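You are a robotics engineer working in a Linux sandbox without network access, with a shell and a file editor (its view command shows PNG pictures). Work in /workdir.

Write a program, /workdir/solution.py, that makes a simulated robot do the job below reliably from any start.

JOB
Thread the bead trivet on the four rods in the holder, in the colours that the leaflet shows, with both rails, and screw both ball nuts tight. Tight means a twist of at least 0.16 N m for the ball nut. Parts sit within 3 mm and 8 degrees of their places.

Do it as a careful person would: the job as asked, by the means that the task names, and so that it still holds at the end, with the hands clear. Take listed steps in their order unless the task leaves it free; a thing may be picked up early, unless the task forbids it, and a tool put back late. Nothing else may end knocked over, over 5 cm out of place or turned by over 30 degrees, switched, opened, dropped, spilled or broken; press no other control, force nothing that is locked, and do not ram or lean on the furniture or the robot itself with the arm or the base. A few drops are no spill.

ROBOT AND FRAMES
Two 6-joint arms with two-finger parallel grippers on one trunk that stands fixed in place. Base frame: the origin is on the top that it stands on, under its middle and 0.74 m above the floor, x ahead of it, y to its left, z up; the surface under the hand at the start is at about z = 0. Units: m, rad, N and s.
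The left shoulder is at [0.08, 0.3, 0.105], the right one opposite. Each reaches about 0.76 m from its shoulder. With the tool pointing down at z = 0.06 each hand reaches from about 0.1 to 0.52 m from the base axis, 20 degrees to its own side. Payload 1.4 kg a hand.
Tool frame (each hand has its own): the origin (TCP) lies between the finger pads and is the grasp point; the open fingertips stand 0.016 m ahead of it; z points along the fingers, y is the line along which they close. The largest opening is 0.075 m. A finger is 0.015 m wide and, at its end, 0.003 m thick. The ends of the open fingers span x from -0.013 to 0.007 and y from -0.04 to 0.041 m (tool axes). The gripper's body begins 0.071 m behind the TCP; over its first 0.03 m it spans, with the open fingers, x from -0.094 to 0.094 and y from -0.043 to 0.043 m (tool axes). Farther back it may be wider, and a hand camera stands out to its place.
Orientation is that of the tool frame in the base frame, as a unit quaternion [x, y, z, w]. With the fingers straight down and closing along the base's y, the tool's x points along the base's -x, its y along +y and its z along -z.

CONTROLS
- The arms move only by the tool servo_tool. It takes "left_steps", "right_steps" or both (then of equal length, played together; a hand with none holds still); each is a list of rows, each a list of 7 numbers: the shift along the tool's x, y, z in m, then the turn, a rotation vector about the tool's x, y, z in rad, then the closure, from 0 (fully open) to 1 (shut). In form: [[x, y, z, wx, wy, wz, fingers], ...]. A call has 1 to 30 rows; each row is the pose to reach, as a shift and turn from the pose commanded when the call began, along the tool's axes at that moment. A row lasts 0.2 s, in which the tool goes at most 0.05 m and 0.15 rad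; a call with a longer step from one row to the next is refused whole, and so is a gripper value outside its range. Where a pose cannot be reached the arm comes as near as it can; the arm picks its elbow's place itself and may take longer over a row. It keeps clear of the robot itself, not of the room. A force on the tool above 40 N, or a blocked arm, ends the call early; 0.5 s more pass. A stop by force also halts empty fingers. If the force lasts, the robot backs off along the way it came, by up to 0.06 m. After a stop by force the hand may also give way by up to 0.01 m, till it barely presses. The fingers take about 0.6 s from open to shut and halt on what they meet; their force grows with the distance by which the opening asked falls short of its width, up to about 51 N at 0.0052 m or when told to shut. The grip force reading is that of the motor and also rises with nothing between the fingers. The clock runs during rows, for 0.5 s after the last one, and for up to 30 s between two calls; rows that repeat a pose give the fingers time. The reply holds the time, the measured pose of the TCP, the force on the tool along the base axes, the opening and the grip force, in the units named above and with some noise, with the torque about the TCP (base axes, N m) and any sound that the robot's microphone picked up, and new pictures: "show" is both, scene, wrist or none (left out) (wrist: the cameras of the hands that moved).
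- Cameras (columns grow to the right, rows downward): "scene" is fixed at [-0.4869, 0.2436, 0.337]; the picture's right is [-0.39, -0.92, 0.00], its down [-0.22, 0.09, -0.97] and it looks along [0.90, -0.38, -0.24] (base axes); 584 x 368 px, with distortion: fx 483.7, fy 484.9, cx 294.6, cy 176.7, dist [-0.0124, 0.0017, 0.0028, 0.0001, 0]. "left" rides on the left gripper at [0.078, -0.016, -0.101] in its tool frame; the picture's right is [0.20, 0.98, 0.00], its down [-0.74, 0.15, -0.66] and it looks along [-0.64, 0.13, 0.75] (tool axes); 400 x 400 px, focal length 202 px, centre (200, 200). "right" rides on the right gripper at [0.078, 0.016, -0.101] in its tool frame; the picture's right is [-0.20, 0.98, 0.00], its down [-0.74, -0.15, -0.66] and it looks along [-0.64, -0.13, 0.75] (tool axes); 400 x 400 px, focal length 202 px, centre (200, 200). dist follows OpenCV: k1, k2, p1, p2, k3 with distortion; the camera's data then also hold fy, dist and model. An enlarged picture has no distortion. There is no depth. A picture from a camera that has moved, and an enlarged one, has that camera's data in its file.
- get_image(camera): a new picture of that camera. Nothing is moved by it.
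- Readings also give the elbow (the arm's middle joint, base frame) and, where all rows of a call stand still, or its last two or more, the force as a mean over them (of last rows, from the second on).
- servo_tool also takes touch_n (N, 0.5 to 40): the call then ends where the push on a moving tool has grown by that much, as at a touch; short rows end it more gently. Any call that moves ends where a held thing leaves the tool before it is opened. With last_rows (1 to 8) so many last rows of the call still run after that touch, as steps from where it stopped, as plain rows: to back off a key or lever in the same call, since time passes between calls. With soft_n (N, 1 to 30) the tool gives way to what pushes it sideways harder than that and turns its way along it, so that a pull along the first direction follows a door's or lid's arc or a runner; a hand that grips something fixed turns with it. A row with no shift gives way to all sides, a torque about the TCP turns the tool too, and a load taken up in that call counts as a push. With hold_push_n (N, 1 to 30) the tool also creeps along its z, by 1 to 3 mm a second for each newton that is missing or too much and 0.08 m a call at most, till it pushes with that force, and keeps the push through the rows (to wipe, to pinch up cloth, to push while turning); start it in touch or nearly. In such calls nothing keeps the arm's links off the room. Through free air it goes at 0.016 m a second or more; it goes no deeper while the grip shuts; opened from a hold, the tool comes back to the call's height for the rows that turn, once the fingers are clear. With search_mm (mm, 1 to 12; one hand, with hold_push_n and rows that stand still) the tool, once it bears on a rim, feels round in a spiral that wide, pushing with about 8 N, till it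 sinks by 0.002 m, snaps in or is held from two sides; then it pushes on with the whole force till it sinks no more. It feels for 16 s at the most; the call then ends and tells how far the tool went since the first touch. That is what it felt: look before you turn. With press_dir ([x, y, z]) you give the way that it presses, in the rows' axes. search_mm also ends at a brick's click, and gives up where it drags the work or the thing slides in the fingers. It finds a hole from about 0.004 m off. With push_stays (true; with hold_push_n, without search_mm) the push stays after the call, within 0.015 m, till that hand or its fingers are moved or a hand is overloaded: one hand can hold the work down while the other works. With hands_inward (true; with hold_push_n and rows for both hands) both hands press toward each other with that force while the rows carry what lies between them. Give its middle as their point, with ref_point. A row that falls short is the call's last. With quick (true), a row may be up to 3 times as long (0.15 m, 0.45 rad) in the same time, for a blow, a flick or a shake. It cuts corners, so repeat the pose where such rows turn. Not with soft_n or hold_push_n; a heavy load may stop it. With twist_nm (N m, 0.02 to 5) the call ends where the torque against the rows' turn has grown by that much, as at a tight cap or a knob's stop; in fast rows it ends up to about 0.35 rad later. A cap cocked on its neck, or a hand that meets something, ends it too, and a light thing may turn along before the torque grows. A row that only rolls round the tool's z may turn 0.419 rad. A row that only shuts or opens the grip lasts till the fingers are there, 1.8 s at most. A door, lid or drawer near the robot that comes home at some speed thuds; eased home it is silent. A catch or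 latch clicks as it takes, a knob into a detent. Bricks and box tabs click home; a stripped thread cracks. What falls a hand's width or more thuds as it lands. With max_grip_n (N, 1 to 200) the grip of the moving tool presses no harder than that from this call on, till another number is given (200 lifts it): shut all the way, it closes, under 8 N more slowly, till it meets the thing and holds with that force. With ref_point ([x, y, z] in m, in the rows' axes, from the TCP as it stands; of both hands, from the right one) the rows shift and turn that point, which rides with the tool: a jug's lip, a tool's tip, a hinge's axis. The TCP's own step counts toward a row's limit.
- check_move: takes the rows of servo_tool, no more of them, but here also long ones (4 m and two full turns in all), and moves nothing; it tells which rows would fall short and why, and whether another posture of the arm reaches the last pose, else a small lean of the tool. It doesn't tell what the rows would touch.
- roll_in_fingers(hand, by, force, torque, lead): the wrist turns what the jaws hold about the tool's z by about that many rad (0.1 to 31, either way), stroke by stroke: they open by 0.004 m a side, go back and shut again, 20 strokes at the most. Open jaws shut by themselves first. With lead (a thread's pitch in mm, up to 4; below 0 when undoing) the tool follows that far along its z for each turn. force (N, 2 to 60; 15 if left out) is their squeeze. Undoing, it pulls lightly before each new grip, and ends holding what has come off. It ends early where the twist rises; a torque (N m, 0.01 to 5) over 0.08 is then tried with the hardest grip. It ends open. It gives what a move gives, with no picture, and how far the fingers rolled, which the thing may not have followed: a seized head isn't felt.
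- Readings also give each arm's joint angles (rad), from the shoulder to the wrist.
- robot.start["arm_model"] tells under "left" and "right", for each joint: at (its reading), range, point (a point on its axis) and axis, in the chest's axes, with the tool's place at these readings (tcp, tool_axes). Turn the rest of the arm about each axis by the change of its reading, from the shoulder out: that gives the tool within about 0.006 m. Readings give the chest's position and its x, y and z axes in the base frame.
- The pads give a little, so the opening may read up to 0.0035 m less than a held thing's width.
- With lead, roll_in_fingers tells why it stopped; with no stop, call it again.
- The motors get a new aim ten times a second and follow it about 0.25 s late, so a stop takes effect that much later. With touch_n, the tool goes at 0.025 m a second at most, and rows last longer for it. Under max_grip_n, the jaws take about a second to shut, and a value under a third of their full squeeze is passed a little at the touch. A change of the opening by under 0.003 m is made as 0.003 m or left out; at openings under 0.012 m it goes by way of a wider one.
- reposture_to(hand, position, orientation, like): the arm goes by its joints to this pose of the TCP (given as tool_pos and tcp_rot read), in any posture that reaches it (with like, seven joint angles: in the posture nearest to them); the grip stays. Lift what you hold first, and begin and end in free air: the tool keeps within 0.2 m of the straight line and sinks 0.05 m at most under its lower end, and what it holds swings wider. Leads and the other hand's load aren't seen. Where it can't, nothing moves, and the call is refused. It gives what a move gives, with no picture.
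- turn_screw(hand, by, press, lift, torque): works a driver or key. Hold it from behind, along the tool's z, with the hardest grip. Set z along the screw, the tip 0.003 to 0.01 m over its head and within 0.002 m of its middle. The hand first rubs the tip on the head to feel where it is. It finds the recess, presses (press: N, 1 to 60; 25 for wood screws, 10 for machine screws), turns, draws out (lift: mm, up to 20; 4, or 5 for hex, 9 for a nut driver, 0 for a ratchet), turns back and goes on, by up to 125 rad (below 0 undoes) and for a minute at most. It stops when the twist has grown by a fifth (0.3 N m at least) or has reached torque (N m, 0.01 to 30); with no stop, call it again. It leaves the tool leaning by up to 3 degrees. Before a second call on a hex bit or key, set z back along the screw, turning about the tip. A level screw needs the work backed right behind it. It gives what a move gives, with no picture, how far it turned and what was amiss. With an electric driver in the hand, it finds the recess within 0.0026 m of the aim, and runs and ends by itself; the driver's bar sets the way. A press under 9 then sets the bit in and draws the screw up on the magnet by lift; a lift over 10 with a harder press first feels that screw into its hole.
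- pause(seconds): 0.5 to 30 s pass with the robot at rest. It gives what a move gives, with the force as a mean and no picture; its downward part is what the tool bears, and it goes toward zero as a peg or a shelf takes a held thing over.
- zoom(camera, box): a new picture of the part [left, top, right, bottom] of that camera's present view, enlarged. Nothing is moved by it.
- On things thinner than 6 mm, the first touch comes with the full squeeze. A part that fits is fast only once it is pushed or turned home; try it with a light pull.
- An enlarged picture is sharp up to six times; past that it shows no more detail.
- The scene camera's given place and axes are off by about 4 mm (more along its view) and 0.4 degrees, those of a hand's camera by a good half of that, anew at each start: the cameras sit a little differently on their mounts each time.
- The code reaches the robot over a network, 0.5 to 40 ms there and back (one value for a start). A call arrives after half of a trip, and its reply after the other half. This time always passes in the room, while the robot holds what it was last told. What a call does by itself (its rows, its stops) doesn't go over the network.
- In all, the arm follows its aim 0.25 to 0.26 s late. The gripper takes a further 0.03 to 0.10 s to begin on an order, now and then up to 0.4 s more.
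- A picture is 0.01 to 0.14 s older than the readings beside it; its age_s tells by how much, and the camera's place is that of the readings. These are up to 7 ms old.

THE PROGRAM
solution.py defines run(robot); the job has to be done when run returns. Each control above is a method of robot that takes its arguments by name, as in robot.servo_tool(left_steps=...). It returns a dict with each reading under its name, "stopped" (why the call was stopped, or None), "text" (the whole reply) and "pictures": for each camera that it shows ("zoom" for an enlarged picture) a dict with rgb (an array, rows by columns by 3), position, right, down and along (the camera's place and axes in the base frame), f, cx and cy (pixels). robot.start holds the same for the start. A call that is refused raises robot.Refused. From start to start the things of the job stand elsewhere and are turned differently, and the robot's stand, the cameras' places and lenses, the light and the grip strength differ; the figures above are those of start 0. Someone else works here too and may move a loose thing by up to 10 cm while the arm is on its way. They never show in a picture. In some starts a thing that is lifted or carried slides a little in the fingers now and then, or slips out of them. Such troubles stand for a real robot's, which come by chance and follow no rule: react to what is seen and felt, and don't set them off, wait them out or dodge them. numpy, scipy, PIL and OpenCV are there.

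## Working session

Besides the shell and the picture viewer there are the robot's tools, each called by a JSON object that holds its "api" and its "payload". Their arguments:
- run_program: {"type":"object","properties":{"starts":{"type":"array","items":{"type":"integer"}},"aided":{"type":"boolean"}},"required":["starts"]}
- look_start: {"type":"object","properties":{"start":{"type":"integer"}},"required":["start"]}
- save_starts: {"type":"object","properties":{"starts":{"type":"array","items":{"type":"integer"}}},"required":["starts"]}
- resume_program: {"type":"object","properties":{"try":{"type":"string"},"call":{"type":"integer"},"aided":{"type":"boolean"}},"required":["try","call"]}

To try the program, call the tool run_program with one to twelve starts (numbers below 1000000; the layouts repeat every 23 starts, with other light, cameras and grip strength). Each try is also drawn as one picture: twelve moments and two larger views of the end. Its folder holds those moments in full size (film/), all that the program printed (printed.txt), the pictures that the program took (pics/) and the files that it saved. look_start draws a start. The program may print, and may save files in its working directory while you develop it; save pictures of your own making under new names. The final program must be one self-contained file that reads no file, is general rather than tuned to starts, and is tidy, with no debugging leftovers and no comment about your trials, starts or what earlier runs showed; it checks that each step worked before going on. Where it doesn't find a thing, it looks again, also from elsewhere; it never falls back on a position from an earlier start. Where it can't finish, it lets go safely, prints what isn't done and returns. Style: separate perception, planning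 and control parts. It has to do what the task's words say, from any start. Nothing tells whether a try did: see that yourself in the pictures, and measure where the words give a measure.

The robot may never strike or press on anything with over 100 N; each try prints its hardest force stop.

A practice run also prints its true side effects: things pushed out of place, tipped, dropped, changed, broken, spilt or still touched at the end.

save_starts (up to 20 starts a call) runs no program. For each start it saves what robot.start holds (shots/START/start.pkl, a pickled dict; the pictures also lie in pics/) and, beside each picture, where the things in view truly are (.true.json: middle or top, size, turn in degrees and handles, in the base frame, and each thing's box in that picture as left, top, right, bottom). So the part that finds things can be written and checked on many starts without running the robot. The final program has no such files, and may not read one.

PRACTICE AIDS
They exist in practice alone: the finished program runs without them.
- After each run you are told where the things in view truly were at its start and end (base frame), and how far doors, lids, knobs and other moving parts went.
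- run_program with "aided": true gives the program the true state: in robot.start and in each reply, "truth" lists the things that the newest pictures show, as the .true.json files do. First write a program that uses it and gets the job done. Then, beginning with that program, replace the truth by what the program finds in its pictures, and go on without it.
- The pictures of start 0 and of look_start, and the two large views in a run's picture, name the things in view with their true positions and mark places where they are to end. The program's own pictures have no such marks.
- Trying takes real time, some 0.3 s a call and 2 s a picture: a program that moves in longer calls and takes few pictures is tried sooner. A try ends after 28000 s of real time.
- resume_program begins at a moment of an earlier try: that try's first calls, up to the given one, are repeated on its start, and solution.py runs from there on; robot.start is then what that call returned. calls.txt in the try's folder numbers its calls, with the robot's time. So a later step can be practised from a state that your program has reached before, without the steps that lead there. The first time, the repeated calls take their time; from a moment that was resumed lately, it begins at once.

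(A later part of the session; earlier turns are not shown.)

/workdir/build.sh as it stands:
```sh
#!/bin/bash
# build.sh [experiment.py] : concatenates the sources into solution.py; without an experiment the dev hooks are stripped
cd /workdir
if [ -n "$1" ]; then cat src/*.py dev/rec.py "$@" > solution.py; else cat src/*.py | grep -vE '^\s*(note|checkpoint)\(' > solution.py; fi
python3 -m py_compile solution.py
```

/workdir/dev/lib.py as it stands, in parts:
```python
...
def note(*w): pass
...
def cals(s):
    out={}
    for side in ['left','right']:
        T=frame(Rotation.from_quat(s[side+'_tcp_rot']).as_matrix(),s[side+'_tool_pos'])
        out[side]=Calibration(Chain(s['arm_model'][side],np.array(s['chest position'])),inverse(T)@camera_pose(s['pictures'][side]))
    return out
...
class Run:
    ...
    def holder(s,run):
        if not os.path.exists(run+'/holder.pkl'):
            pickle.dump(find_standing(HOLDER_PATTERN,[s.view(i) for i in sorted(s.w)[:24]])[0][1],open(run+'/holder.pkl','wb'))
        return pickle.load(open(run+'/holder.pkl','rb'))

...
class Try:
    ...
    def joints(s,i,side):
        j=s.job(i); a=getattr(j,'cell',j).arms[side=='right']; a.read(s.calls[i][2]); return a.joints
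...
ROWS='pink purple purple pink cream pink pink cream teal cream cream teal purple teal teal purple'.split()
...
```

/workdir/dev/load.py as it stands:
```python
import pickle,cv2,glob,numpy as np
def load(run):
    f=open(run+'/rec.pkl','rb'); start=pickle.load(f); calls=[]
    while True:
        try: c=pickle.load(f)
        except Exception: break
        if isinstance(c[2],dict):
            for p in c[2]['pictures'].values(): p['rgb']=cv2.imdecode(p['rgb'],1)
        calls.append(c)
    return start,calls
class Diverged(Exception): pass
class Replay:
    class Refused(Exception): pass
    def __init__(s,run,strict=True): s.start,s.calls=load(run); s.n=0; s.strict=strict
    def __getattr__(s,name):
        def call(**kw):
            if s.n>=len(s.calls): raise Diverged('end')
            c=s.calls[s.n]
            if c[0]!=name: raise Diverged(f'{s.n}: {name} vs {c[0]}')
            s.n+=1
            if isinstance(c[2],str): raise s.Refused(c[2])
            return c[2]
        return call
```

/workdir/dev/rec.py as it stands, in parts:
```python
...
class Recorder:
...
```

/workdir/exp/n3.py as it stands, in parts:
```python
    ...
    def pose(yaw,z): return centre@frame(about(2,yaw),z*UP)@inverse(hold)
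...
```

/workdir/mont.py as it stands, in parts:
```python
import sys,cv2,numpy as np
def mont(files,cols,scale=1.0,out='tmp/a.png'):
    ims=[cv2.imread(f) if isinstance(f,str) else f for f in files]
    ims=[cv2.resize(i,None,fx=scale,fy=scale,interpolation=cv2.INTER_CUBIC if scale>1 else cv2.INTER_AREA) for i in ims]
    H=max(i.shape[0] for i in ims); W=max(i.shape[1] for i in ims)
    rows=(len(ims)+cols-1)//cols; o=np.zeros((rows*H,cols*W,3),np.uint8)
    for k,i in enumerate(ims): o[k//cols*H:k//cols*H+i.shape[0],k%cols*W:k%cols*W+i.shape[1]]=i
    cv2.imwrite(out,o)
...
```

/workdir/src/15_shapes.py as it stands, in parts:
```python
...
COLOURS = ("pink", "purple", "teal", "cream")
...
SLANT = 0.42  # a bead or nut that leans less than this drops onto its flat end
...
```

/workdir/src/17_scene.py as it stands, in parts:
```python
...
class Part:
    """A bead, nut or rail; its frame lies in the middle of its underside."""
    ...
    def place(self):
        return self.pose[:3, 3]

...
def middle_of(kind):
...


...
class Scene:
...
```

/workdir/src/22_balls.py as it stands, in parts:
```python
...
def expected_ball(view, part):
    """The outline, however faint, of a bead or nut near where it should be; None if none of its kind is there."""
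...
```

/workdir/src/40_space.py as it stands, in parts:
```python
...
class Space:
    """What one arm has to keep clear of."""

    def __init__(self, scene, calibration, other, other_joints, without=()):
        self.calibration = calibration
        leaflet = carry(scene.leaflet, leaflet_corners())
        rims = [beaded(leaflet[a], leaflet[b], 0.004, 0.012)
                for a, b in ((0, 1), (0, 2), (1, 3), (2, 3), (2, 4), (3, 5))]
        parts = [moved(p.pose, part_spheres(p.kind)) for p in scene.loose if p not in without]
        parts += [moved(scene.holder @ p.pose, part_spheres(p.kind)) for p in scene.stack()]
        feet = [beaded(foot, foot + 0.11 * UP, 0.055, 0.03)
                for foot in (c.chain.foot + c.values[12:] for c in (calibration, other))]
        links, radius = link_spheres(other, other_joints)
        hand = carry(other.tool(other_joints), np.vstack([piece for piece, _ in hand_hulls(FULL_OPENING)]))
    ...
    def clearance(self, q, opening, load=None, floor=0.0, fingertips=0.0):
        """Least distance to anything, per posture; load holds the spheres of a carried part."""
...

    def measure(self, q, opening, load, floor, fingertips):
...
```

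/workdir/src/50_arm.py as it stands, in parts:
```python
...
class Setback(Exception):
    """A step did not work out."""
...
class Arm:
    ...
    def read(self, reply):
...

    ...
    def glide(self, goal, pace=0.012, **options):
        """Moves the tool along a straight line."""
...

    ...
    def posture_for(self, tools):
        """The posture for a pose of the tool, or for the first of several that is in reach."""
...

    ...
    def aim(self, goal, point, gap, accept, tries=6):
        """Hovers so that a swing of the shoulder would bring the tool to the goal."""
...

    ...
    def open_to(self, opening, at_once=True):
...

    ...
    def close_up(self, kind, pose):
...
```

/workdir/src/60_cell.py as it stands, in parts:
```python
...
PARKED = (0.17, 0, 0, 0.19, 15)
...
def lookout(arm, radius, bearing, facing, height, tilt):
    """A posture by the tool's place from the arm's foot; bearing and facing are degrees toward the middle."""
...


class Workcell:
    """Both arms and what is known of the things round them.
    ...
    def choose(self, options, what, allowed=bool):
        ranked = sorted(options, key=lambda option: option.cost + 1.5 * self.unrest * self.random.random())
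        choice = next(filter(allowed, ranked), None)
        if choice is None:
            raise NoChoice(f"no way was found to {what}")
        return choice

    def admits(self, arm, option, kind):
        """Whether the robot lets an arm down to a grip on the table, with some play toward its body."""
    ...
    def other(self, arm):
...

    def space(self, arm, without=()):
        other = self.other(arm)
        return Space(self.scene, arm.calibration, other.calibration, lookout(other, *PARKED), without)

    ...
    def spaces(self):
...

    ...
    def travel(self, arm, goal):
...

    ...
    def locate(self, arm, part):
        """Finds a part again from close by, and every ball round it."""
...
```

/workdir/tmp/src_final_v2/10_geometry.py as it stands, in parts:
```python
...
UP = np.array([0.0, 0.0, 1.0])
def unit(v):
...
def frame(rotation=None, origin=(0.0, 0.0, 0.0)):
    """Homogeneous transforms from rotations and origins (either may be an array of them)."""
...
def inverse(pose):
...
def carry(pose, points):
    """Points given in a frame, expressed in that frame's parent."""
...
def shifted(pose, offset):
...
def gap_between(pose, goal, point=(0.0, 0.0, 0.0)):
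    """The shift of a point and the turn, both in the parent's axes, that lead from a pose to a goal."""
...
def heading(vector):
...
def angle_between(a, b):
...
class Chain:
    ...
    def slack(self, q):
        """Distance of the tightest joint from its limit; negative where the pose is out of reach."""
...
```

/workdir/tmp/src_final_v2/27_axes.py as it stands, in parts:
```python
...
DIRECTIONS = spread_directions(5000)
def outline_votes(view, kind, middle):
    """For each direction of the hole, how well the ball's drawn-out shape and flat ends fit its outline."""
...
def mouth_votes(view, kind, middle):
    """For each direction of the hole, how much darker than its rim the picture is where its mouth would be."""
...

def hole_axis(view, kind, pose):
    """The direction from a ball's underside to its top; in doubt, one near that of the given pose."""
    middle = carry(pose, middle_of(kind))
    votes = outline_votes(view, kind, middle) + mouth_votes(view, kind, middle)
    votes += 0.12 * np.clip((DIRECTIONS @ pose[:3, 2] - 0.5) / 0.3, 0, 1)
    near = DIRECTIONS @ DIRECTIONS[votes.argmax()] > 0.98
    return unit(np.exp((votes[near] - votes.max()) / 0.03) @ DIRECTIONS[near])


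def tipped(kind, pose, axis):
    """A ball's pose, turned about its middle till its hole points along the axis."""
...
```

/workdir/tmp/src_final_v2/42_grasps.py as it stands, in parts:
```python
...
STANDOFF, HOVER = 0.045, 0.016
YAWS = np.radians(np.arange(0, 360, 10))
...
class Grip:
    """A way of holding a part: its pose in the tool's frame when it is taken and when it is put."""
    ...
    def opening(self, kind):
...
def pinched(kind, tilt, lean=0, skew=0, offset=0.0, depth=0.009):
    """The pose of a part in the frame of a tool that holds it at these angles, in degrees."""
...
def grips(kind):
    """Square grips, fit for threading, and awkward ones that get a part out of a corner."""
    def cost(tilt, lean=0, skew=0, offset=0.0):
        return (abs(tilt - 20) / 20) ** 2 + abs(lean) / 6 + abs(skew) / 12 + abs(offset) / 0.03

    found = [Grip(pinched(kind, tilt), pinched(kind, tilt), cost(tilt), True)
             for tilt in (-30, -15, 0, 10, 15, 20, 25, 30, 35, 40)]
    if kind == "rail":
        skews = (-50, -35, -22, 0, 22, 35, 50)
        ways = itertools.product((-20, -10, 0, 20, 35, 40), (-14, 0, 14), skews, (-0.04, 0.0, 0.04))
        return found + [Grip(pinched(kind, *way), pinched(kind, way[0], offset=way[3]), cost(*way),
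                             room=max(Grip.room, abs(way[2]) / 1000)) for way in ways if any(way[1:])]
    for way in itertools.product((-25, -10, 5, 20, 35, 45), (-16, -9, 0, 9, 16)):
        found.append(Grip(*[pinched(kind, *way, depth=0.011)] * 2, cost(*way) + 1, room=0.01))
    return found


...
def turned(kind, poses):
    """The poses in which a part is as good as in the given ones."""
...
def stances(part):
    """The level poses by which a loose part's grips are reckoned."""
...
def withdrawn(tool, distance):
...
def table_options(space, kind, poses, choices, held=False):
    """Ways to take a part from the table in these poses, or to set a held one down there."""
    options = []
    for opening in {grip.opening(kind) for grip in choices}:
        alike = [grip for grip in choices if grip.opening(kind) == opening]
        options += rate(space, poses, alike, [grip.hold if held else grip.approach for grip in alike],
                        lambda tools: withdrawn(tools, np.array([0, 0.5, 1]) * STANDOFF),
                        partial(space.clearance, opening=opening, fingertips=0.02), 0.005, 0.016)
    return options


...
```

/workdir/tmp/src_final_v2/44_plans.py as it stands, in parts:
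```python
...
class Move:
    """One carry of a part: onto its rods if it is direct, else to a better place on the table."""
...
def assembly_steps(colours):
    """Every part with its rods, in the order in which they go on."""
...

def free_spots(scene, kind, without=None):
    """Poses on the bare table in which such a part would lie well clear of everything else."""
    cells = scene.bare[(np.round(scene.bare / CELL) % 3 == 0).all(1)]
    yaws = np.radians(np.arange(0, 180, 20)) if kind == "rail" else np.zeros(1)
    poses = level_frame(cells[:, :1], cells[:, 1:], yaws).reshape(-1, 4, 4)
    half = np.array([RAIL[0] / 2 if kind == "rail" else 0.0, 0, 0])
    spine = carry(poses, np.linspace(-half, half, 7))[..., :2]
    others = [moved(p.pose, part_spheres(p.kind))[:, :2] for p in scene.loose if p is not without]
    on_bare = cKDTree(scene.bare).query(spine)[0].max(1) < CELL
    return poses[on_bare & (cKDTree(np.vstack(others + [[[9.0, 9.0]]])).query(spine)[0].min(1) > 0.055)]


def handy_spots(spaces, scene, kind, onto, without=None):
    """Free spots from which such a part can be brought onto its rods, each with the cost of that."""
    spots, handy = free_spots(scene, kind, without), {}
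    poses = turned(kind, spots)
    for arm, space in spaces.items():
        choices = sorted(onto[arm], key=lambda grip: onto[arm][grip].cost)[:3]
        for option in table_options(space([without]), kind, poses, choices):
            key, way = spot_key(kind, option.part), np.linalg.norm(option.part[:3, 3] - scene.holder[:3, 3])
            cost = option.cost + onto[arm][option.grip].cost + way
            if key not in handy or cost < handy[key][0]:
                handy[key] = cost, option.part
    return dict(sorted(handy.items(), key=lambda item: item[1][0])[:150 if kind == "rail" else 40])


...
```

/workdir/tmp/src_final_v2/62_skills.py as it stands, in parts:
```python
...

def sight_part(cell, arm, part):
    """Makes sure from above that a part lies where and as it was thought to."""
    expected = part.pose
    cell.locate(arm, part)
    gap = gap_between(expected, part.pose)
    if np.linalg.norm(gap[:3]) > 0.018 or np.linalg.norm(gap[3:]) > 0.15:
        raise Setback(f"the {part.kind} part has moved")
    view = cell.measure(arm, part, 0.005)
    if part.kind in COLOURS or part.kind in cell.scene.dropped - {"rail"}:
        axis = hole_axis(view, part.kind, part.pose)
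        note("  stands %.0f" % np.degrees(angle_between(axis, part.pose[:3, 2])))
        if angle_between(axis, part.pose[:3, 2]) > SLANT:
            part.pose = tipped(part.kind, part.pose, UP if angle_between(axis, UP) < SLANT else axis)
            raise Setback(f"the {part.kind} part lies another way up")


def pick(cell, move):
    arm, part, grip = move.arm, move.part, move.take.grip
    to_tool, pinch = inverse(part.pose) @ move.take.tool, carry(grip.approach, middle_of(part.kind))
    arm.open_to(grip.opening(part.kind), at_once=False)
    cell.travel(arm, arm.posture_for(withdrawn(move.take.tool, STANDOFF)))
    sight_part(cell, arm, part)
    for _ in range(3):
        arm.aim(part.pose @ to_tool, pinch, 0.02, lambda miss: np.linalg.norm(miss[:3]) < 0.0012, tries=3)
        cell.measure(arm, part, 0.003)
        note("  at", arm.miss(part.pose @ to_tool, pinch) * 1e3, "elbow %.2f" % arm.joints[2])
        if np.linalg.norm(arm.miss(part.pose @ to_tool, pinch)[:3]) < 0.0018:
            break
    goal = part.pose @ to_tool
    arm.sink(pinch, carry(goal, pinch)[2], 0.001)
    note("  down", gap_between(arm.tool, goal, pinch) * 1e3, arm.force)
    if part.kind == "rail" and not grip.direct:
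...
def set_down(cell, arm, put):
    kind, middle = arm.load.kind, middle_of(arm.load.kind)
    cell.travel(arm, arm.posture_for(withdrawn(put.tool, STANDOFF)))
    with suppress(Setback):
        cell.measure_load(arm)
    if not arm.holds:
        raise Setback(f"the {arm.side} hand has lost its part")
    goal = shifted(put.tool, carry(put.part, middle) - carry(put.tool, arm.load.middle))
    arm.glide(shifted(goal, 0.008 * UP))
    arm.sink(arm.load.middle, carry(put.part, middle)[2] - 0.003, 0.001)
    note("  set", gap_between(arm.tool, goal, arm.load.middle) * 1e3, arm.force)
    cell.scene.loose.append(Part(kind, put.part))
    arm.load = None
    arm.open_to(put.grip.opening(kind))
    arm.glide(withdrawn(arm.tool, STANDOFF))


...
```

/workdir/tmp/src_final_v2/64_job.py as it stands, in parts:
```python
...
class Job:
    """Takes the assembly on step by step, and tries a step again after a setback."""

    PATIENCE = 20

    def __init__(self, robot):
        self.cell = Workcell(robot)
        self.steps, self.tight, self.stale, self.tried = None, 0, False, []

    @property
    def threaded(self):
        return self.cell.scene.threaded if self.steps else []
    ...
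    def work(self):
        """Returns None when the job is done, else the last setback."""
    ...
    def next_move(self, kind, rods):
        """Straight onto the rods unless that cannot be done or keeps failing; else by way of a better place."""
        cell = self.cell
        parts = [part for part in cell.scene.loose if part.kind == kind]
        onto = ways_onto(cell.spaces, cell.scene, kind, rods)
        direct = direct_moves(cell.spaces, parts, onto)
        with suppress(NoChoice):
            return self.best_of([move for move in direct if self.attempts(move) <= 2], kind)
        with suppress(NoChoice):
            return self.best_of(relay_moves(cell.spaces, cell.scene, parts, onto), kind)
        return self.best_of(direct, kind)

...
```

```bash
cd /workdir && cat > tmp/g80.py <<'E'
exec(open('/workdir/dev/lib.py').read())
def load_cell(st):
    s=pickle.load(open('/workdir/shots/%d/start.pkl'%st,'rb')); C=cals(s); K=pickle.load(open('tmp/cal%d.pkl'%st,'rb'))
    cell=object.__new__(Workcell); cell.arms=[]
    for side in C:
        C[side].values,C[side].mount=K[side]
        a=object.__new__(Arm); a.side=side; a.calibration=C[side]; a.chain=C[side].chain; a.load=None; cell.arms.append(a)
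    cell.scene=Scene(K['H'],K['L'],[],K['bare']); cell.sighted={}; cell.unrest=0; cell.random=np.random.default_rng(0)
    return cell
if __name__=='__main__':
  cell=load_cell(80); sc=cell.scene; sc.threaded=assembly_steps(ROWS)[:19]
  for y in (-.0505,-.053,-.056,-.06):
    part=Part('nut',frame(None,carry(sc.holder,[-.047,y,0])*[1,1,0])); sc.loose=[part]
    out=[]
    for arm in cell.arms:
        sp=cell.space(arm,[part])
        for way in itertools.product((-35,-25,-10,5,20,35,40,45,48),(-22,-16,-9,0,9,16,22)):
            tools=stances(part)@inverse(pinched('nut',*way,depth=.011))
            q=sp.calibration.joints(withdrawn(tools[:,None],np.array([0,.5,1])*STANDOFF)); ok=sp.calibration.chain.slack(q).min(1)>.05
            if ok.any():
                g=sp.clearance(q[ok],.036,fingertips=.02).reshape(ok.sum(),-1).min(1)
                out.append((round(g.max()*1e3,1),arm.side,way,int(np.degrees(YAWS[ok][g.argmax()]))))
    print(y,sorted(out)[::-1][:8])
E
python3 tmp/g80.py
```

```text
-0.0505 [(np.float64(5.8), 'right', (-25, 22), 340), (np.float64(4.9), 'right', (5, 22), 320), (np.float64(4.9), 'left', (5, 22), 320), (np.float64(4.8), 'right', (-25, -16), 280), (np.float64(4.2), 'right', (-35, -9), 290), (np.float64(4.0), 'right', (35, -9), 130), (np.float64(3.9), 'right', (-10, 22), 340), (np.float64(3.9), 'right', (-35, 9), 320)]
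-0.053 [(np.float64(6.8), 'right', (5, 22), 320), (np.float64(6.8), 'left', (5, 22), 320), (np.float64(6.5), 'right', (-25, 22), 340), (np.float64(6.0), 'right', (-25, -16), 280), (np.float64(5.6), 'right', (-35, -9), 290), (np.float64(4.7), 'right', (-35, 9), 320), (np.float64(4.6), 'right', (-35, 0), 300), (np.float64(4.3), 'right', (35, -16), 130)]
-0.056 [(np.float64(9.1), 'right', (5, 22), 320), (np.float64(9.1), 'left', (5, 22), 320), (np.float64(8.5), 'right', (-25, 22), 340), (np.float64(7.2), 'right', (-25, -22), 270), (np.float64(6.8), 'right', (-10, 22), 330), (np.float64(5.8), 'right', (-35, 0), 300), (np.float64(5.7), 'right', (35, -9), 119), (np.float64(5.6), 'right', (5, 16), 330)]
-0.06 [(np.float64(9.8), 'right', (-25, 22), 330), (np.float64(9.3), 'right', (5, 22), 320), (np.float64(9.3), 'left', (5, 22), 320), (np.float64(9.2), 'right', (-10, 22), 330), (np.float64(7.6), 'right', (35, 16), 80), (np.float64(7.5), 'right', (-25, -22), 270), (np.float64(7.3), 'right', (35, -16), 119), (np.float64(7.2), 'right', (35, 22), 70)]
```

```bash
cd /workdir && python3 - <<'E'
def sub(f,a,b):
    s=open(f).read(); assert s.count(a)==1,(f,a,s.count(a)); open(f,'w').write(s.replace(a,b))
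# perception
sub('src/27_axes.py','''def hole_axis(view, kind, pose):
    """The direction from a ball's underside to its top; in doubt, one near that of the given pose."""
    middle = carry(pose, middle_of(kind))
    votes = outline_votes(view, kind, middle) + mouth_votes(view, kind, middle)
    votes += 0.12 * np.clip((DIRECTIONS @ pose[:3, 2] - 0.5) / 0.3, 0, 1)
    near = DIRECTIONS @ DIRECTIONS[votes.argmax()] > 0.98
    return unit(np.exp((votes[near] - votes.max()) / 0.03) @ DIRECTIONS[near])
''','''def elected(votes):
    """The direction with most votes, and its lead over all that are unlike it."""
    likeness = DIRECTIONS @ DIRECTIONS[votes.argmax()]
    weights = np.exp((votes - votes.max()) / 0.03) * (likeness > 0.98)
    return unit(weights @ DIRECTIONS), votes.max() - votes[likeness < np.cos(SLANT)].max()


def hole_axis(view, kind, pose):
    """The direction from a bead's underside to its top; in doubt, one near that of the given pose."""
    middle = carry(pose, middle_of(kind))
    votes = outline_votes(view, kind, middle) + mouth_votes(view, kind, middle)
    return elected(votes + 0.12 * np.clip((DIRECTIONS @ pose[:3, 2] - 0.5) / 0.3, 0, 1))[0]


def resting_votes(ball):
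    """Votes for the direction of a loose nut's crown; it rests on an end, or on its side with its hole a little up."""
    view, middle, rise = ball.view, carry(ball.view.pose, ball.local), DIRECTIONS[:, 2]
    at_rest = (np.abs(rise) > 0.985) | (np.abs(rise + 0.2) < 0.15)
    return outline_votes(view, "nut", middle) + mouth_votes(view, "nut", middle) + 0.2 * at_rest
''')
# planning
sub('src/40_space.py','''    """What one arm has to keep clear of."""

    def __init__(self, scene, calibration, other, other_joints, without=()):
        self.calibration = calibration
''','''    """What one arm has to keep clear of, and the least room that its hand needs to take a part."""

    def __init__(self, scene, calibration, other, other_joints, least_room, without=()):
        self.calibration, self.least_room = calibration, least_room
''')
sub('src/42_grasps.py','fingertips=0.02), 0.005, 0.016)','fingertips=0.02), space.least_room, 0.016)')
sub('src/42_grasps.py','''    for way in itertools.product((-25, -10, 5, 20, 35, 45), (-16, -9, 0, 9, 16)):
        found.append(Grip(*[pinched(kind, *way, depth=0.011)] * 2, cost(*way) + 1, room=0.01))
    return found
''','''    narrow = itertools.product((-35, -25, -10, 5, 20, 35, 45), (-16, -9, 0, 9, 16))
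    found += [Grip(*[pinched(kind, *way, depth=0.011)] * 2, cost(*way) + 2, room=0.01) for way in narrow]
    return found + [Grip(*[pinched(kind, 45, depth=0.011)] * 2, cost(45), room=0.026)]
''')
sub('src/44_plans.py','''def free_spots(''','''def viewpoints(spaces, part):
    """Moves of which only the first part is made, to look at a part from close by."""
    return [Move(arm, part, take, False, take.cost) for arm, space in spaces.items()
            for take in table_options(space([part]), part.kind, stances(part), grips(part.kind))]


def free_spots(''')
sub('src/44_plans.py','''            cost = option.cost + onto[arm][option.grip].cost + way
''','''            cramped = max(0.22 - np.linalg.norm(option.part[:3, 3] - feet, axis=1).min(), 0.0)
            cost = option.cost + onto[arm][option.grip].cost + way + 40 * cramped * (kind != "rail")
''')
sub('src/44_plans.py','''    poses = turned(kind, spots)
''','''    poses, feet = turned(kind, spots), np.array([arm.chain.foot for arm in spaces])
''')
# control
sub('src/60_cell.py','option.cost + 1.5 * self.unrest * self.random.random())','option.cost + 1.5 * min(self.unrest, 3) * self.random.random())')
sub('src/60_cell.py','''        other = self.other(arm)
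        return Space(self.scene, arm.calibration, other.calibration, lookout(other, *PARKED), without)''','''        other, least_room = self.other(arm), 0.005 - 0.001 * min(self.unrest, 3)
        return Space(self.scene, arm.calibration, other.calibration, lookout(other, *PARKED), least_room, without)''')
sub('src/62_skills.py','''def sight_part(cell, arm, part):
    """Makes sure from above that a part lies where and as it was thought to."""
    expected = part.pose
    cell.locate(arm, part)
    gap = gap_between(expected, part.pose)
    if np.linalg.norm(gap[:3]) > 0.018 or np.linalg.norm(gap[3:]) > 0.15:
        raise Setback(f"the {part.kind} part has moved")
    view = cell.measure(arm, part, 0.005)
    if part.kind in COLOURS or part.kind in cell.scene.dropped - {"rail"}:
''','''def stand_off(cell, move):
    """Takes the open hand to where it starts for a part, and makes sure that the part is still there."""
    arm, part, expected = move.arm, move.part, move.part.pose
    arm.open_to(move.take.grip.opening(part.kind), at_once=False)
    cell.travel(arm, arm.posture_for(withdrawn(move.take.tool, STANDOFF)))
    cell.locate(arm, part)
    gap = gap_between(expected, part.pose)
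    if np.linalg.norm(gap[:3]) > 0.018 or np.linalg.norm(gap[3:]) > 0.15:
        raise Setback(f"the {part.kind} part has moved")


def inspect_nut(cell, nut):
    """Finds which way up a nut is. It looks from several sides, as from one it may look alike standing and lying."""
    moves, votes = viewpoints(cell.spaces, nut), 0.0
    for _ in range(4):
        move = cell.choose(moves, "look at the nut", lambda move: cell.admits(move.arm, move.take, "nut"))
        stand_off(cell, move)
        ball = expected_ball(move.arm.close_up("nut", nut.pose), nut)
        if ball is None:
            raise Setback("the nut does not show from close by")
        votes = votes + resting_votes(ball)
        axis, lead = elected(votes)
        note("  inspect", move.arm.side, "%.0f" % np.degrees(heading(move.take.part[:3, 0])), axis * 100, "lead %.2f" % lead)
        moves = [other for other in moves if other.take.part[:3, 0] @ move.take.part[:3, 0] < 0.3]
        if lead > 0.25 or not moves:
            break
    nut.pose = tipped("nut", nut.pose, UP if angle_between(axis, UP) < SLANT else axis)


def sight_part(cell, arm, part):
    """Measures a part from close by, and makes sure that a bead lies as it was thought to."""
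    view = cell.measure(arm, part, 0.005)
    if part.kind in COLOURS:
''')
sub('src/62_skills.py','''    arm.open_to(grip.opening(part.kind), at_once=False)
    cell.travel(arm, arm.posture_for(withdrawn(move.take.tool, STANDOFF)))
    sight_part(cell, arm, part)
    for _ in range(3):
        arm.aim(part.pose @ to_tool, pinch, 0.02, lambda''','''    hover = 0.02 if grip.direct or part.kind == "rail" else 0.026
    stand_off(cell, move)
    sight_part(cell, arm, part)
    for _ in range(3):
        arm.aim(part.pose @ to_tool, pinch, hover, lambda''')
sub('src/62_skills.py','''    cell.scene.loose.append(Part(kind, put.part))
''','''    cell.scene.loose.append(Part(kind, put.part))
    if arm.load.chances < 0:
        cell.scene.dropped.add(kind)
''')
sub('src/64_job.py','PATIENCE = 20','PATIENCE = 30')
sub('src/64_job.py','''        parts = [part for part in cell.scene.loose if part.kind == kind]
        onto =''','''        parts = [part for part in cell.scene.loose if part.kind == kind]
        if kind == "nut" and kind in cell.scene.dropped and parts:
            parts = [min(parts, key=lambda part: np.linalg.norm(part.place - cell.scene.holder[:3, 3]))]
            inspect_nut(cell, parts[0])
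        onto =''')
E
grep -n "dropped" src/*.py; grep -n "Space(" src/*.py tmp/plan_all.py dev/lib.py
```

```text
src/17_scene.py:47:    dropped: set = field(default_factory=set)
src/62_skills.py:95:        cell.scene.dropped.add(kind)
src/62_skills.py:207:        scene.dropped.add(kind)
src/64_job.py:71:        if kind == "nut" and kind in cell.scene.dropped and parts:
src/64_job.py:121:                cell.scene.dropped.add(arm.load.kind)
src/60_cell.py:50:        return Space(self.scene, arm.calibration, other.calibration, lookout(other, *PARKED), least_room, without)
```

```bash
cd /workdir && cat > exp/nutdrop.py <<'E'

# dev: instead of being threaded, a nut is let fall over a free spot, to practise the recovery
_run, _N, _RNG = run, [0], [None]
class _Stop(Exception): pass
def assembly_steps(colours): return [("nut", [0]), ("nut", [3])]
_stock = Workcell.take_stock
def _one_nut(self, views, balls):
    _stock(self, views, balls)
    nuts = [p for p in self.scene.loose if p.kind == 'nut']
    note('nuts', [p.place * 1e3 for p in nuts])
Workcell.take_stock = _one_nut
_locate = Workcell.locate
def thread(cell, arm, rods, entry):
    arm.close_up('nut', arm.tool @ arm.load.pose)
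    note('!!', Setback('READY %d' % _N[0]))
    _N[0] += 1
    if _N[0] > 3: raise _Stop
    rng = _RNG[0]
    spots = free_spots(cell.scene, 'nut')
    spots = spots[np.argsort(np.linalg.norm(spots[:, :3, 3] - cell.scene.holder[:3, 3], axis=1))[:60]]
    tilt = rng.choice([-35, -30, -25]) if tilt_of(arm.load.pose) > 5 else 45
    grip = Grip(*[pinched('nut', tilt)] * 2, room=0.03)
    options = table_options(cell.space(arm), 'nut', turned('nut', spots), [grip], True)
    options = sorted(options, key=lambda o: o.cost + 3 * rng.random())
    put = next(o for o in options if cell.admits(arm, o, 'nut'))
    cell.travel(arm, arm.posture_for(withdrawn(put.tool, STANDOFF)))
    arm.glide(shifted(put.tool, rng.uniform(0.004, 0.04) * UP))
    note('drop at', put.part[:3, 3] * 1e3, tilt, tilt_of(arm.load.pose))
    arm.open_to(0.05)
    arm.glide(withdrawn(arm.tool, STANDOFF))
    cell.scene.dropped.add('nut'); arm.load = None; cell.unrest = 0
    _JOB[0].stale, _JOB[0].tried = True, []
    _FOCUS[0] = True
    raise Setback('injected drop')
def tilt_of(hold): return np.degrees(np.arctan2(inverse(hold)[0, 2], -inverse(hold)[2, 2]))
_JOB, _FOCUS, _SPARE = [None], [False], [None]
_next = Job.next_move
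def _next_move(self, kind, rods):
    scene = self.cell.scene
    if not _FOCUS[0]:
        move = _next(self, kind, rods)
        _SPARE[0] = [p.place.copy() for p in scene.loose if p.kind == 'nut' and p is not move.part]
        return move
    for p in scene.loose:
        if p.kind == 'nut' and any(np.linalg.norm(p.place - s) < 0.025 for s in _SPARE[0]): p.kind = 'pink'
    return _next(self, kind, rods)
Job.next_move = _next_move
def run(robot):
    _RNG[0] = np.random.default_rng(int(abs(robot.start['left_tool_pos'][0]) * 1e4))
    job = _JOB[0] = Job(Recorder(robot)); job.PATIENCE = 45
    try: print(job.work())
    except _Stop: print('recovered all')
E
./build.sh exp/nutdrop.py && python3 -c "import solution" && rm -f log.txt
```

```text
(no output)
```

{"api": "run_program", "payload": {"starts": [64,80,55,2], "aided": true}}

```text
start 64: the program ran to its end; ended at 1379 s after 1153 calls; force stops 0; side effects: tv nut0 is still touched; picture: runs/041_start64/film.png
truly, at the start (base frame, m): trivet bead middle [0.331, -0.386, 0.015], turned -88.0 degrees; trivet bead middle [0.293, 0.236, 0.015], turned -77.0 degrees; trivet bead middle [0.37, 0.143, 0.015], turned -77.0 degrees; trivet bead middle [0.327, -0.278, 0.015], turned -88.0 degrees; trivet bead middle [0.346, 0.248, 0.015], turned -77.0 degrees; trivet bead middle [0.282, 0.289, 0.015], turned -77.0 degrees; trivet bead middle [0.317, 0.131, 0.015], turned -77.0 degrees; trivet bead middle [0.275, -0.334, 0.015], turned -88.0 degrees; trivet rail middle [0.565, 0.228, 0.007], turned -121.0 degrees; trivet bead middle [0.333, -0.44, 0.015], turned -88.0 degrees; trivet bead middle [0.305, 0.184, 0.015], turned -77.0 degrees; trivet bead middle [0.334, 0.301, 0.015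], turned -77.0 degrees; trivet bead middle [0.329, -0.332, 0.015], turned -88.0 degrees; trivet bead middle [0.279, -0.442, 0.015], turned -88.0 degrees; trivet bead middle [0.273, -0.28, 0.015], turned -88.0 degrees; trivet bead middle [0.277, -0.388, 0.015], turned -88.0 degrees
truly, at the end (base frame, m): trivet bead middle [0.293, 0.236, 0.015], turned -77.0 degrees; trivet bead middle [0.327, -0.278, 0.015], turned -88.0 degrees; trivet bead middle [0.346, 0.248, 0.015], turned -77.0 degrees; trivet bead middle [0.282, 0.289, 0.015], turned -77.0 degrees; trivet bead middle [0.317, 0.131, 0.015], turned -77.0 degrees; trivet bead middle [0.275, -0.334, 0.015], turned -88.0 degrees; trivet rail middle [0.565, 0.228, 0.007], turned -121.0 degrees; trivet bead middle [0.305, 0.184, 0.015], turned -77.0 degrees; trivet bead middle [0.334, 0.301, 0.015], turned -77.0 degrees; trivet bead middle [0.279, -0.442, 0.015], turned -88.0 degrees; trivet rail middle [0.484, -0.387, 0.007], turned 169.0 degrees; ball nut middle [0.205, -0.042, 0.053], turned -149.0 degrees; ball nut middle [0.243, -0.156, 0.012], turned 20.0 degrees; trivet frame middle [0.345, -0.08, 0.079], turned -90.0 degrees; bead tray middle [0.326, 0.216, 0.005], turned -77.0 degrees; bead tray middle [0.303, -0.36, 0.005], turned -88.0 degrees
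59 !! READY 0
65 !! injected drop
Setback after 0 parts: injected drop.
128 !! the nut part is not where it was
Setback after 0 parts: the nut part is not where it was.
133 !! the nut part is not where it was
Setback after 0 parts: the nut part is not where it was.
268 !! the nut does not show from close by
Setback after 0 parts: the nut does not show from close by.
347 !! READY 1
353 !! injected drop
Setback after 0 parts: injected drop.
421 !! the nut part is not where it was
Setback after 0 parts: the nut part is not where it was.
506 !! the nut does not show from close by
Setback after 0 parts: the nut does not show from close by.
639 !! READY 2
645 !! injected drop
Setback after 0 parts: injected drop.
739 !! the nut part has moved
Setback after 0 parts: the nut part has moved.
816 !! the nut part is not where it was
Setback after 0 parts: the nut part is not where it was.
837 !! the nut part has moved
Setback after 0 parts: the nut part has moved.
903 !! the nut part has moved
Setback after 0 parts: the nut part has moved.
936 !! the nut part has moved
Setback after 0 parts: the nut part has moved.
1003 !! the nut part is not where it was
Setback after 0 parts: the nut part is not where it was.
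1016 !! the nut part has moved
Setback after 0 parts: the nut part has moved.
1153 !! READY 3
recovered all

start 80: the program ran to its end; ended at 1968 s after 1484 calls; force stops 0; side effects: none; picture: runs/041_start80/film.png
truly, at the start (base frame, m): trivet bead middle [0.188, 0.069, 0.015], turned -119.0 degrees; trivet bead middle [0.439, 0.368, 0.015], turned -143.0 degrees; trivet bead middle [0.385, 0.26, 0.015], turned -143.0 degrees; trivet bead middle [0.241, 0.163, 0.015], turned -119.0 degrees; trivet bead middle [0.471, 0.325, 0.015], turned -143.0 degrees; trivet bead middle [0.352, 0.303, 0.015], turned -143.0 degrees; trivet bead middle [0.167, 0.142, 0.015], turned -119.0 degrees; trivet rail middle [0.652, 0.259, 0.007], turned -114.0 degrees; trivet bead middle [0.162, 0.022, 0.015], turned -119.0 degrees; trivet bead middle [0.396, 0.336, 0.015], turned -143.0 degrees; trivet bead middle [0.514, 0.357, 0.015], turned -143.0 degrees; trivet bead middle [0.214, 0.116, 0.015], turned -119.0 degrees; trivet bead middle [0.115, 0.048, 0.015], turned -119.0 degrees; trivet bead middle [0.193, 0.189, 0.015], turned -119.0 degrees; trivet bead middle [0.141, 0.095, 0.015], turned -119.0 degrees; trivet bead middle [0.428, 0.292, 0.015], turned -143.0 degrees
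truly, at the end (base frame, m): trivet bead middle [0.182, 0.075, 0.015], turned -121.0 degrees; trivet bead middle [0.436, 0.37, 0.015], turned -145.0 degrees; trivet bead middle [0.38, 0.263, 0.015], turned -145.0 degrees; trivet bead middle [0.237, 0.168, 0.015], turned -121.0 degrees; trivet bead middle [0.468, 0.326, 0.015], turned -145.0 degrees; trivet bead middle [0.349, 0.307, 0.015], turned -144.0 degrees; trivet bead middle [0.163, 0.149, 0.015], turned -121.0 degrees; trivet rail middle [0.652, 0.259, 0.007], turned -114.0 degrees; trivet bead middle [0.156, 0.028, 0.015], turned -121.0 degrees; trivet bead middle [0.393, 0.339, 0.015], turned -145.0 degrees; trivet bead middle [0.512, 0.358, 0.015], turned -145.0 degrees; trivet bead middle [0.21, 0.121, 0.015], turned -121.0 degrees; trivet bead middle [0.109, 0.055, 0.015], turned -121.0 degrees; trivet bead middle [0.191, 0.196, 0.015], turned -121.0 degrees; trivet bead middle [0.136, 0.102, 0.015], turned -121.0 degrees; trivet bead middle [0.424, 0.295, 0.015], turned -144.0 degrees
46 !! the nut part is not where it was
Setback after 0 parts: the nut part is not where it was.
117 !! READY 0
123 !! injected drop
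Setback after 0 parts: injected drop.
215 !! the nut part has moved
Setback after 0 parts: the nut part has moved.
278 !! the nut part has moved
Setback after 0 parts: the nut part has moved.
283 !! the nut part has moved
Setback after 0 parts: the nut part has moved.
373 !! the nut part has moved
Setback after 0 parts: the nut part has moved.
467 !! the nut part is not where it was
Setback after 0 parts: the nut part is not where it was.
651 !! the nut part has moved
Setback after 0 parts: the nut part has moved.
657 !! the nut part has moved
Setback after 0 parts: the nut part has moved.
768 !! the nut part is not where it was
Setback after 0 parts: the nut part is not where it was.
843 !! the nut part is not where it was
Setback after 0 parts: the nut part is not where it was.
972 !! READY 1
978 !! injected drop
Setback after 0 parts: injected drop.
1034 !! the nut part is not where it was
Setback after 0 parts: the nut part is not where it was.
1088 !! the nut part is not where it was
Setback after 0 parts: the nut part is not where it was.
1294 !! READY 2
1301 !! injected drop
Setback after 0 parts: injected drop.
1421 !! the nut part is not where it was
Setback after 0 parts: the nut part is not where it was.
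1484 !! the nut part has moved
Setback after 0 parts: the nut part has moved.
the nut part has moved

start 55: the program ran to its end; ended at 1382 s after 1070 calls; force stops 0; side effects: tv nut0 is still touched; picture: runs/041_start55/film.png
truly, at the start (base frame, m): trivet bead middle [0.45, -0.329, 0.015], turned -47.0 degrees; trivet bead middle [0.151, 0.077, 0.015], turned -46.0 degrees; trivet bead middle [0.265, 0.036, 0.015], turned -46.0 degrees; trivet bead middle [0.377, -0.25, 0.015], turned -47.0 degrees; trivet bead middle [0.19, 0.114, 0.015], turned -46.0 degrees; trivet bead middle [0.114, 0.116, 0.015], turned -46.0 degrees; trivet bead middle [0.226, -0.001, 0.015], turned -46.0 degrees; trivet bead middle [0.374, -0.326, 0.015], turned -47.0 degrees; trivet rail middle [0.265, 0.264, 0.007], turned 65.0 degrees; trivet bead middle [0.487, -0.369, 0.015], turned -47.0 degrees; trivet bead middle [0.188, 0.038, 0.015], turned -46.0 degrees; trivet bead middle [0.153, 0.154, 0.015], turned -46.0 degrees; trivet bead middle [0.414, -0.29, 0.015], turned -47.0 degrees; trivet bead middle [0.447, -0.406, 0.015], turned -47.0 degrees; trivet bead middle [0.337, -0.287, 0.015], turned -47.0 degrees; trivet bead middle [0.411, -0.366, 0.015], turned -47.0 degrees
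truly, at the end (base frame, m): trivet bead middle [0.451, -0.33, 0.015], turned -47.0 degrees; trivet bead middle [0.156, 0.085, 0.015], turned -44.0 degrees; trivet bead middle [0.271, 0.047, 0.015], turned -44.0 degrees; trivet bead middle [0.378, -0.25, 0.015], turned -47.0 degrees; trivet bead middle [0.193, 0.123, 0.015], turned -44.0 degrees; trivet bead middle [0.117, 0.122, 0.015], turned -44.0 degrees; trivet bead middle [0.233, 0.009, 0.015], turned -44.0 degrees; trivet bead middle [0.375, -0.327, 0.015], turned -47.0 degrees; trivet rail middle [0.265, 0.264, 0.007], turned 65.0 degrees; trivet bead middle [0.488, -0.369, 0.015], turned -47.0 degrees; trivet bead middle [0.195, 0.047, 0.015], turned -44.0 degrees; trivet bead middle [0.155, 0.161, 0.015], turned -44.0 degrees; trivet bead middle [0.415, -0.29, 0.015], turned -47.0 degrees; trivet bead middle [0.448, -0.406, 0.015], turned -47.0 degrees; trivet bead middle [0.412, -0.366, 0.015], turned -47.0 degrees; trivet bead middle [0.232, 0.086, 0.015], turned -44.0 degrees
60 !! READY 0
66 !! injected drop
Setback after 0 parts: injected drop.
138 !! the nut part does not show where it should be
Setback after 0 parts: the nut part does not show where it should be.
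263 !! READY 1
269 !! injected drop
Setback after 0 parts: injected drop.
352 !! the nut part has moved
Setback after 0 parts: the nut part has moved.
438 !! READY 2
444 !! injected drop
Setback after 0 parts: injected drop.
532 !! the nut part does not show where it should be
Setback after 0 parts: the nut part does not show where it should be.
602 !! the nut part does not show where it should be
Setback after 0 parts: the nut part does not show where it should be.
628 !! the nut part has moved
Setback after 0 parts: the nut part has moved.
734 !! the nut part has moved
Setback after 0 parts: the nut part has moved.
795 !! the nut part has moved
Setback after 0 parts: the nut part has moved.
867 !! the nut part has moved
Setback after 0 parts: the nut part has moved.
905 !! the nut part has moved
Setback after 0 parts: the nut part has moved.
1070 !! READY 3
recovered all

start 2: the program ran to its end; ended at 525 s after 468 calls; force stops 0; side effects: tv nut0 is still touched; picture: runs/041_start2/film.png
truly, at the start (base frame, m): trivet bead middle [0.34, -0.358, 0.015], turned -91.0 degrees; trivet bead middle [0.288, 0.235, 0.015], turned -84.0 degrees; trivet bead middle [0.353, 0.133, 0.015], turned -84.0 degrees; trivet bead middle [0.342, -0.25, 0.015], turned -91.0 degrees; trivet bead middle [0.342, 0.24, 0.015], turned -84.0 degrees; trivet bead middle [0.283, 0.288, 0.015], turned -84.0 degrees; trivet bead middle [0.299, 0.127, 0.015], turned -84.0 degrees; trivet bead middle [0.287, -0.303, 0.015], turned -91.0 degrees; trivet rail middle [0.492, 0.228, 0.007], turned -84.0 degrees; trivet bead middle [0.339, -0.412, 0.015], turned -91.0 degrees; trivet bead middle [0.294, 0.181, 0.015], turned -84.0 degrees; trivet bead middle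 [0.336, 0.294, 0.015], turned -84.0 degrees; trivet bead middle [0.341, -0.304, 0.015], turned -91.0 degrees; trivet bead middle [0.285, -0.411, 0.015], turned -91.0 degrees; trivet bead middle [0.288, -0.249, 0.015], turned -91.0 degrees; trivet bead middle [0.286, -0.357, 0.015], turned -91.0 degrees
truly, at the end (base frame, m): trivet bead middle [0.34, -0.358, 0.015], turned -91.0 degrees; trivet bead middle [0.288, 0.235, 0.015], turned -84.0 degrees; trivet bead middle [0.353, 0.133, 0.015], turned -84.0 degrees; trivet bead middle [0.342, -0.25, 0.015], turned -91.0 degrees; trivet bead middle [0.342, 0.24, 0.015], turned -84.0 degrees; trivet bead middle [0.283, 0.288, 0.015], turned -84.0 degrees; trivet bead middle [0.299, 0.127, 0.015], turned -84.0 degrees; trivet bead middle [0.287, -0.303, 0.015], turned -91.0 degrees; trivet rail middle [0.492, 0.228, 0.007], turned -84.0 degrees; trivet bead middle [0.339, -0.412, 0.015], turned -91.0 degrees; trivet bead middle [0.294, 0.181, 0.015], turned -84.0 degrees; trivet bead middle [0.336, 0.294, 0.015], turned -84.0 degrees; trivet bead middle [0.341, -0.304, 0.015], turned -91.0 degrees; trivet bead middle [0.285, -0.411, 0.015], turned -91.0 degrees; trivet bead middle [0.288, -0.249, 0.015], turned -91.0 degrees; trivet bead middle [0.286, -0.357, 0.015], turned -91.0 degrees
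60 !! READY 0
66 !! injected drop
Setback after 0 parts: injected drop.
217 !! READY 1
223 !! injected drop
Setback after 0 parts: injected drop.
329 !! READY 2
335 !! injected drop
Setback after 0 parts: injected drop.
468 !! READY 3
recovered all
```

```bash
cd /workdir && ls && ls runs | tail -20 && wc -l src/* && cat build.sh
```

```text
__pycache__
build.sh
dev
exp
kin.py
mont.py
pics
runs
shots
solution.py
src
start0
tmp
033_start20
033_start43
034_start20
035_start20
035_start21
035_start43
035_start66
036_start21
037_start46
037_start54
037_start55
037_start89
039_start60
039_start63
039_start64
039_start80
041_start2
041_start55
041_start64
041_start80
    16 src/00_head.py
   169 src/10_geometry.py
    58 src/15_shapes.py
    60 src/17_scene.py
   115 src/20_view.py
   152 src/22_balls.py
   120 src/24_calibrate.py
   104 src/26_patterns.py
    76 src/27_axes.py
    58 src/27_leaflet.py
   161 src/28_edges.py
    95 src/29_looks.py
   159 src/40_space.py
   149 src/42_grasps.py
   152 src/44_plans.py
   281 src/50_arm.py
   216 src/60_cell.py
   284 src/62_skills.py
   153 src/64_job.py
  2578 total
#!/bin/bash
# build.sh [experiment.py] : concatenates the sources into solution.py; without an experiment the dev hooks are stripped
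cd /workdir
if [ -n "$1" ]; then cat src/*.py dev/rec.py "$@" > solution.py; else cat src/*.py | grep -vE '^\s*(note|checkpoint)\(' > solution.py; fi
python3 -m py_compile solution.py
```

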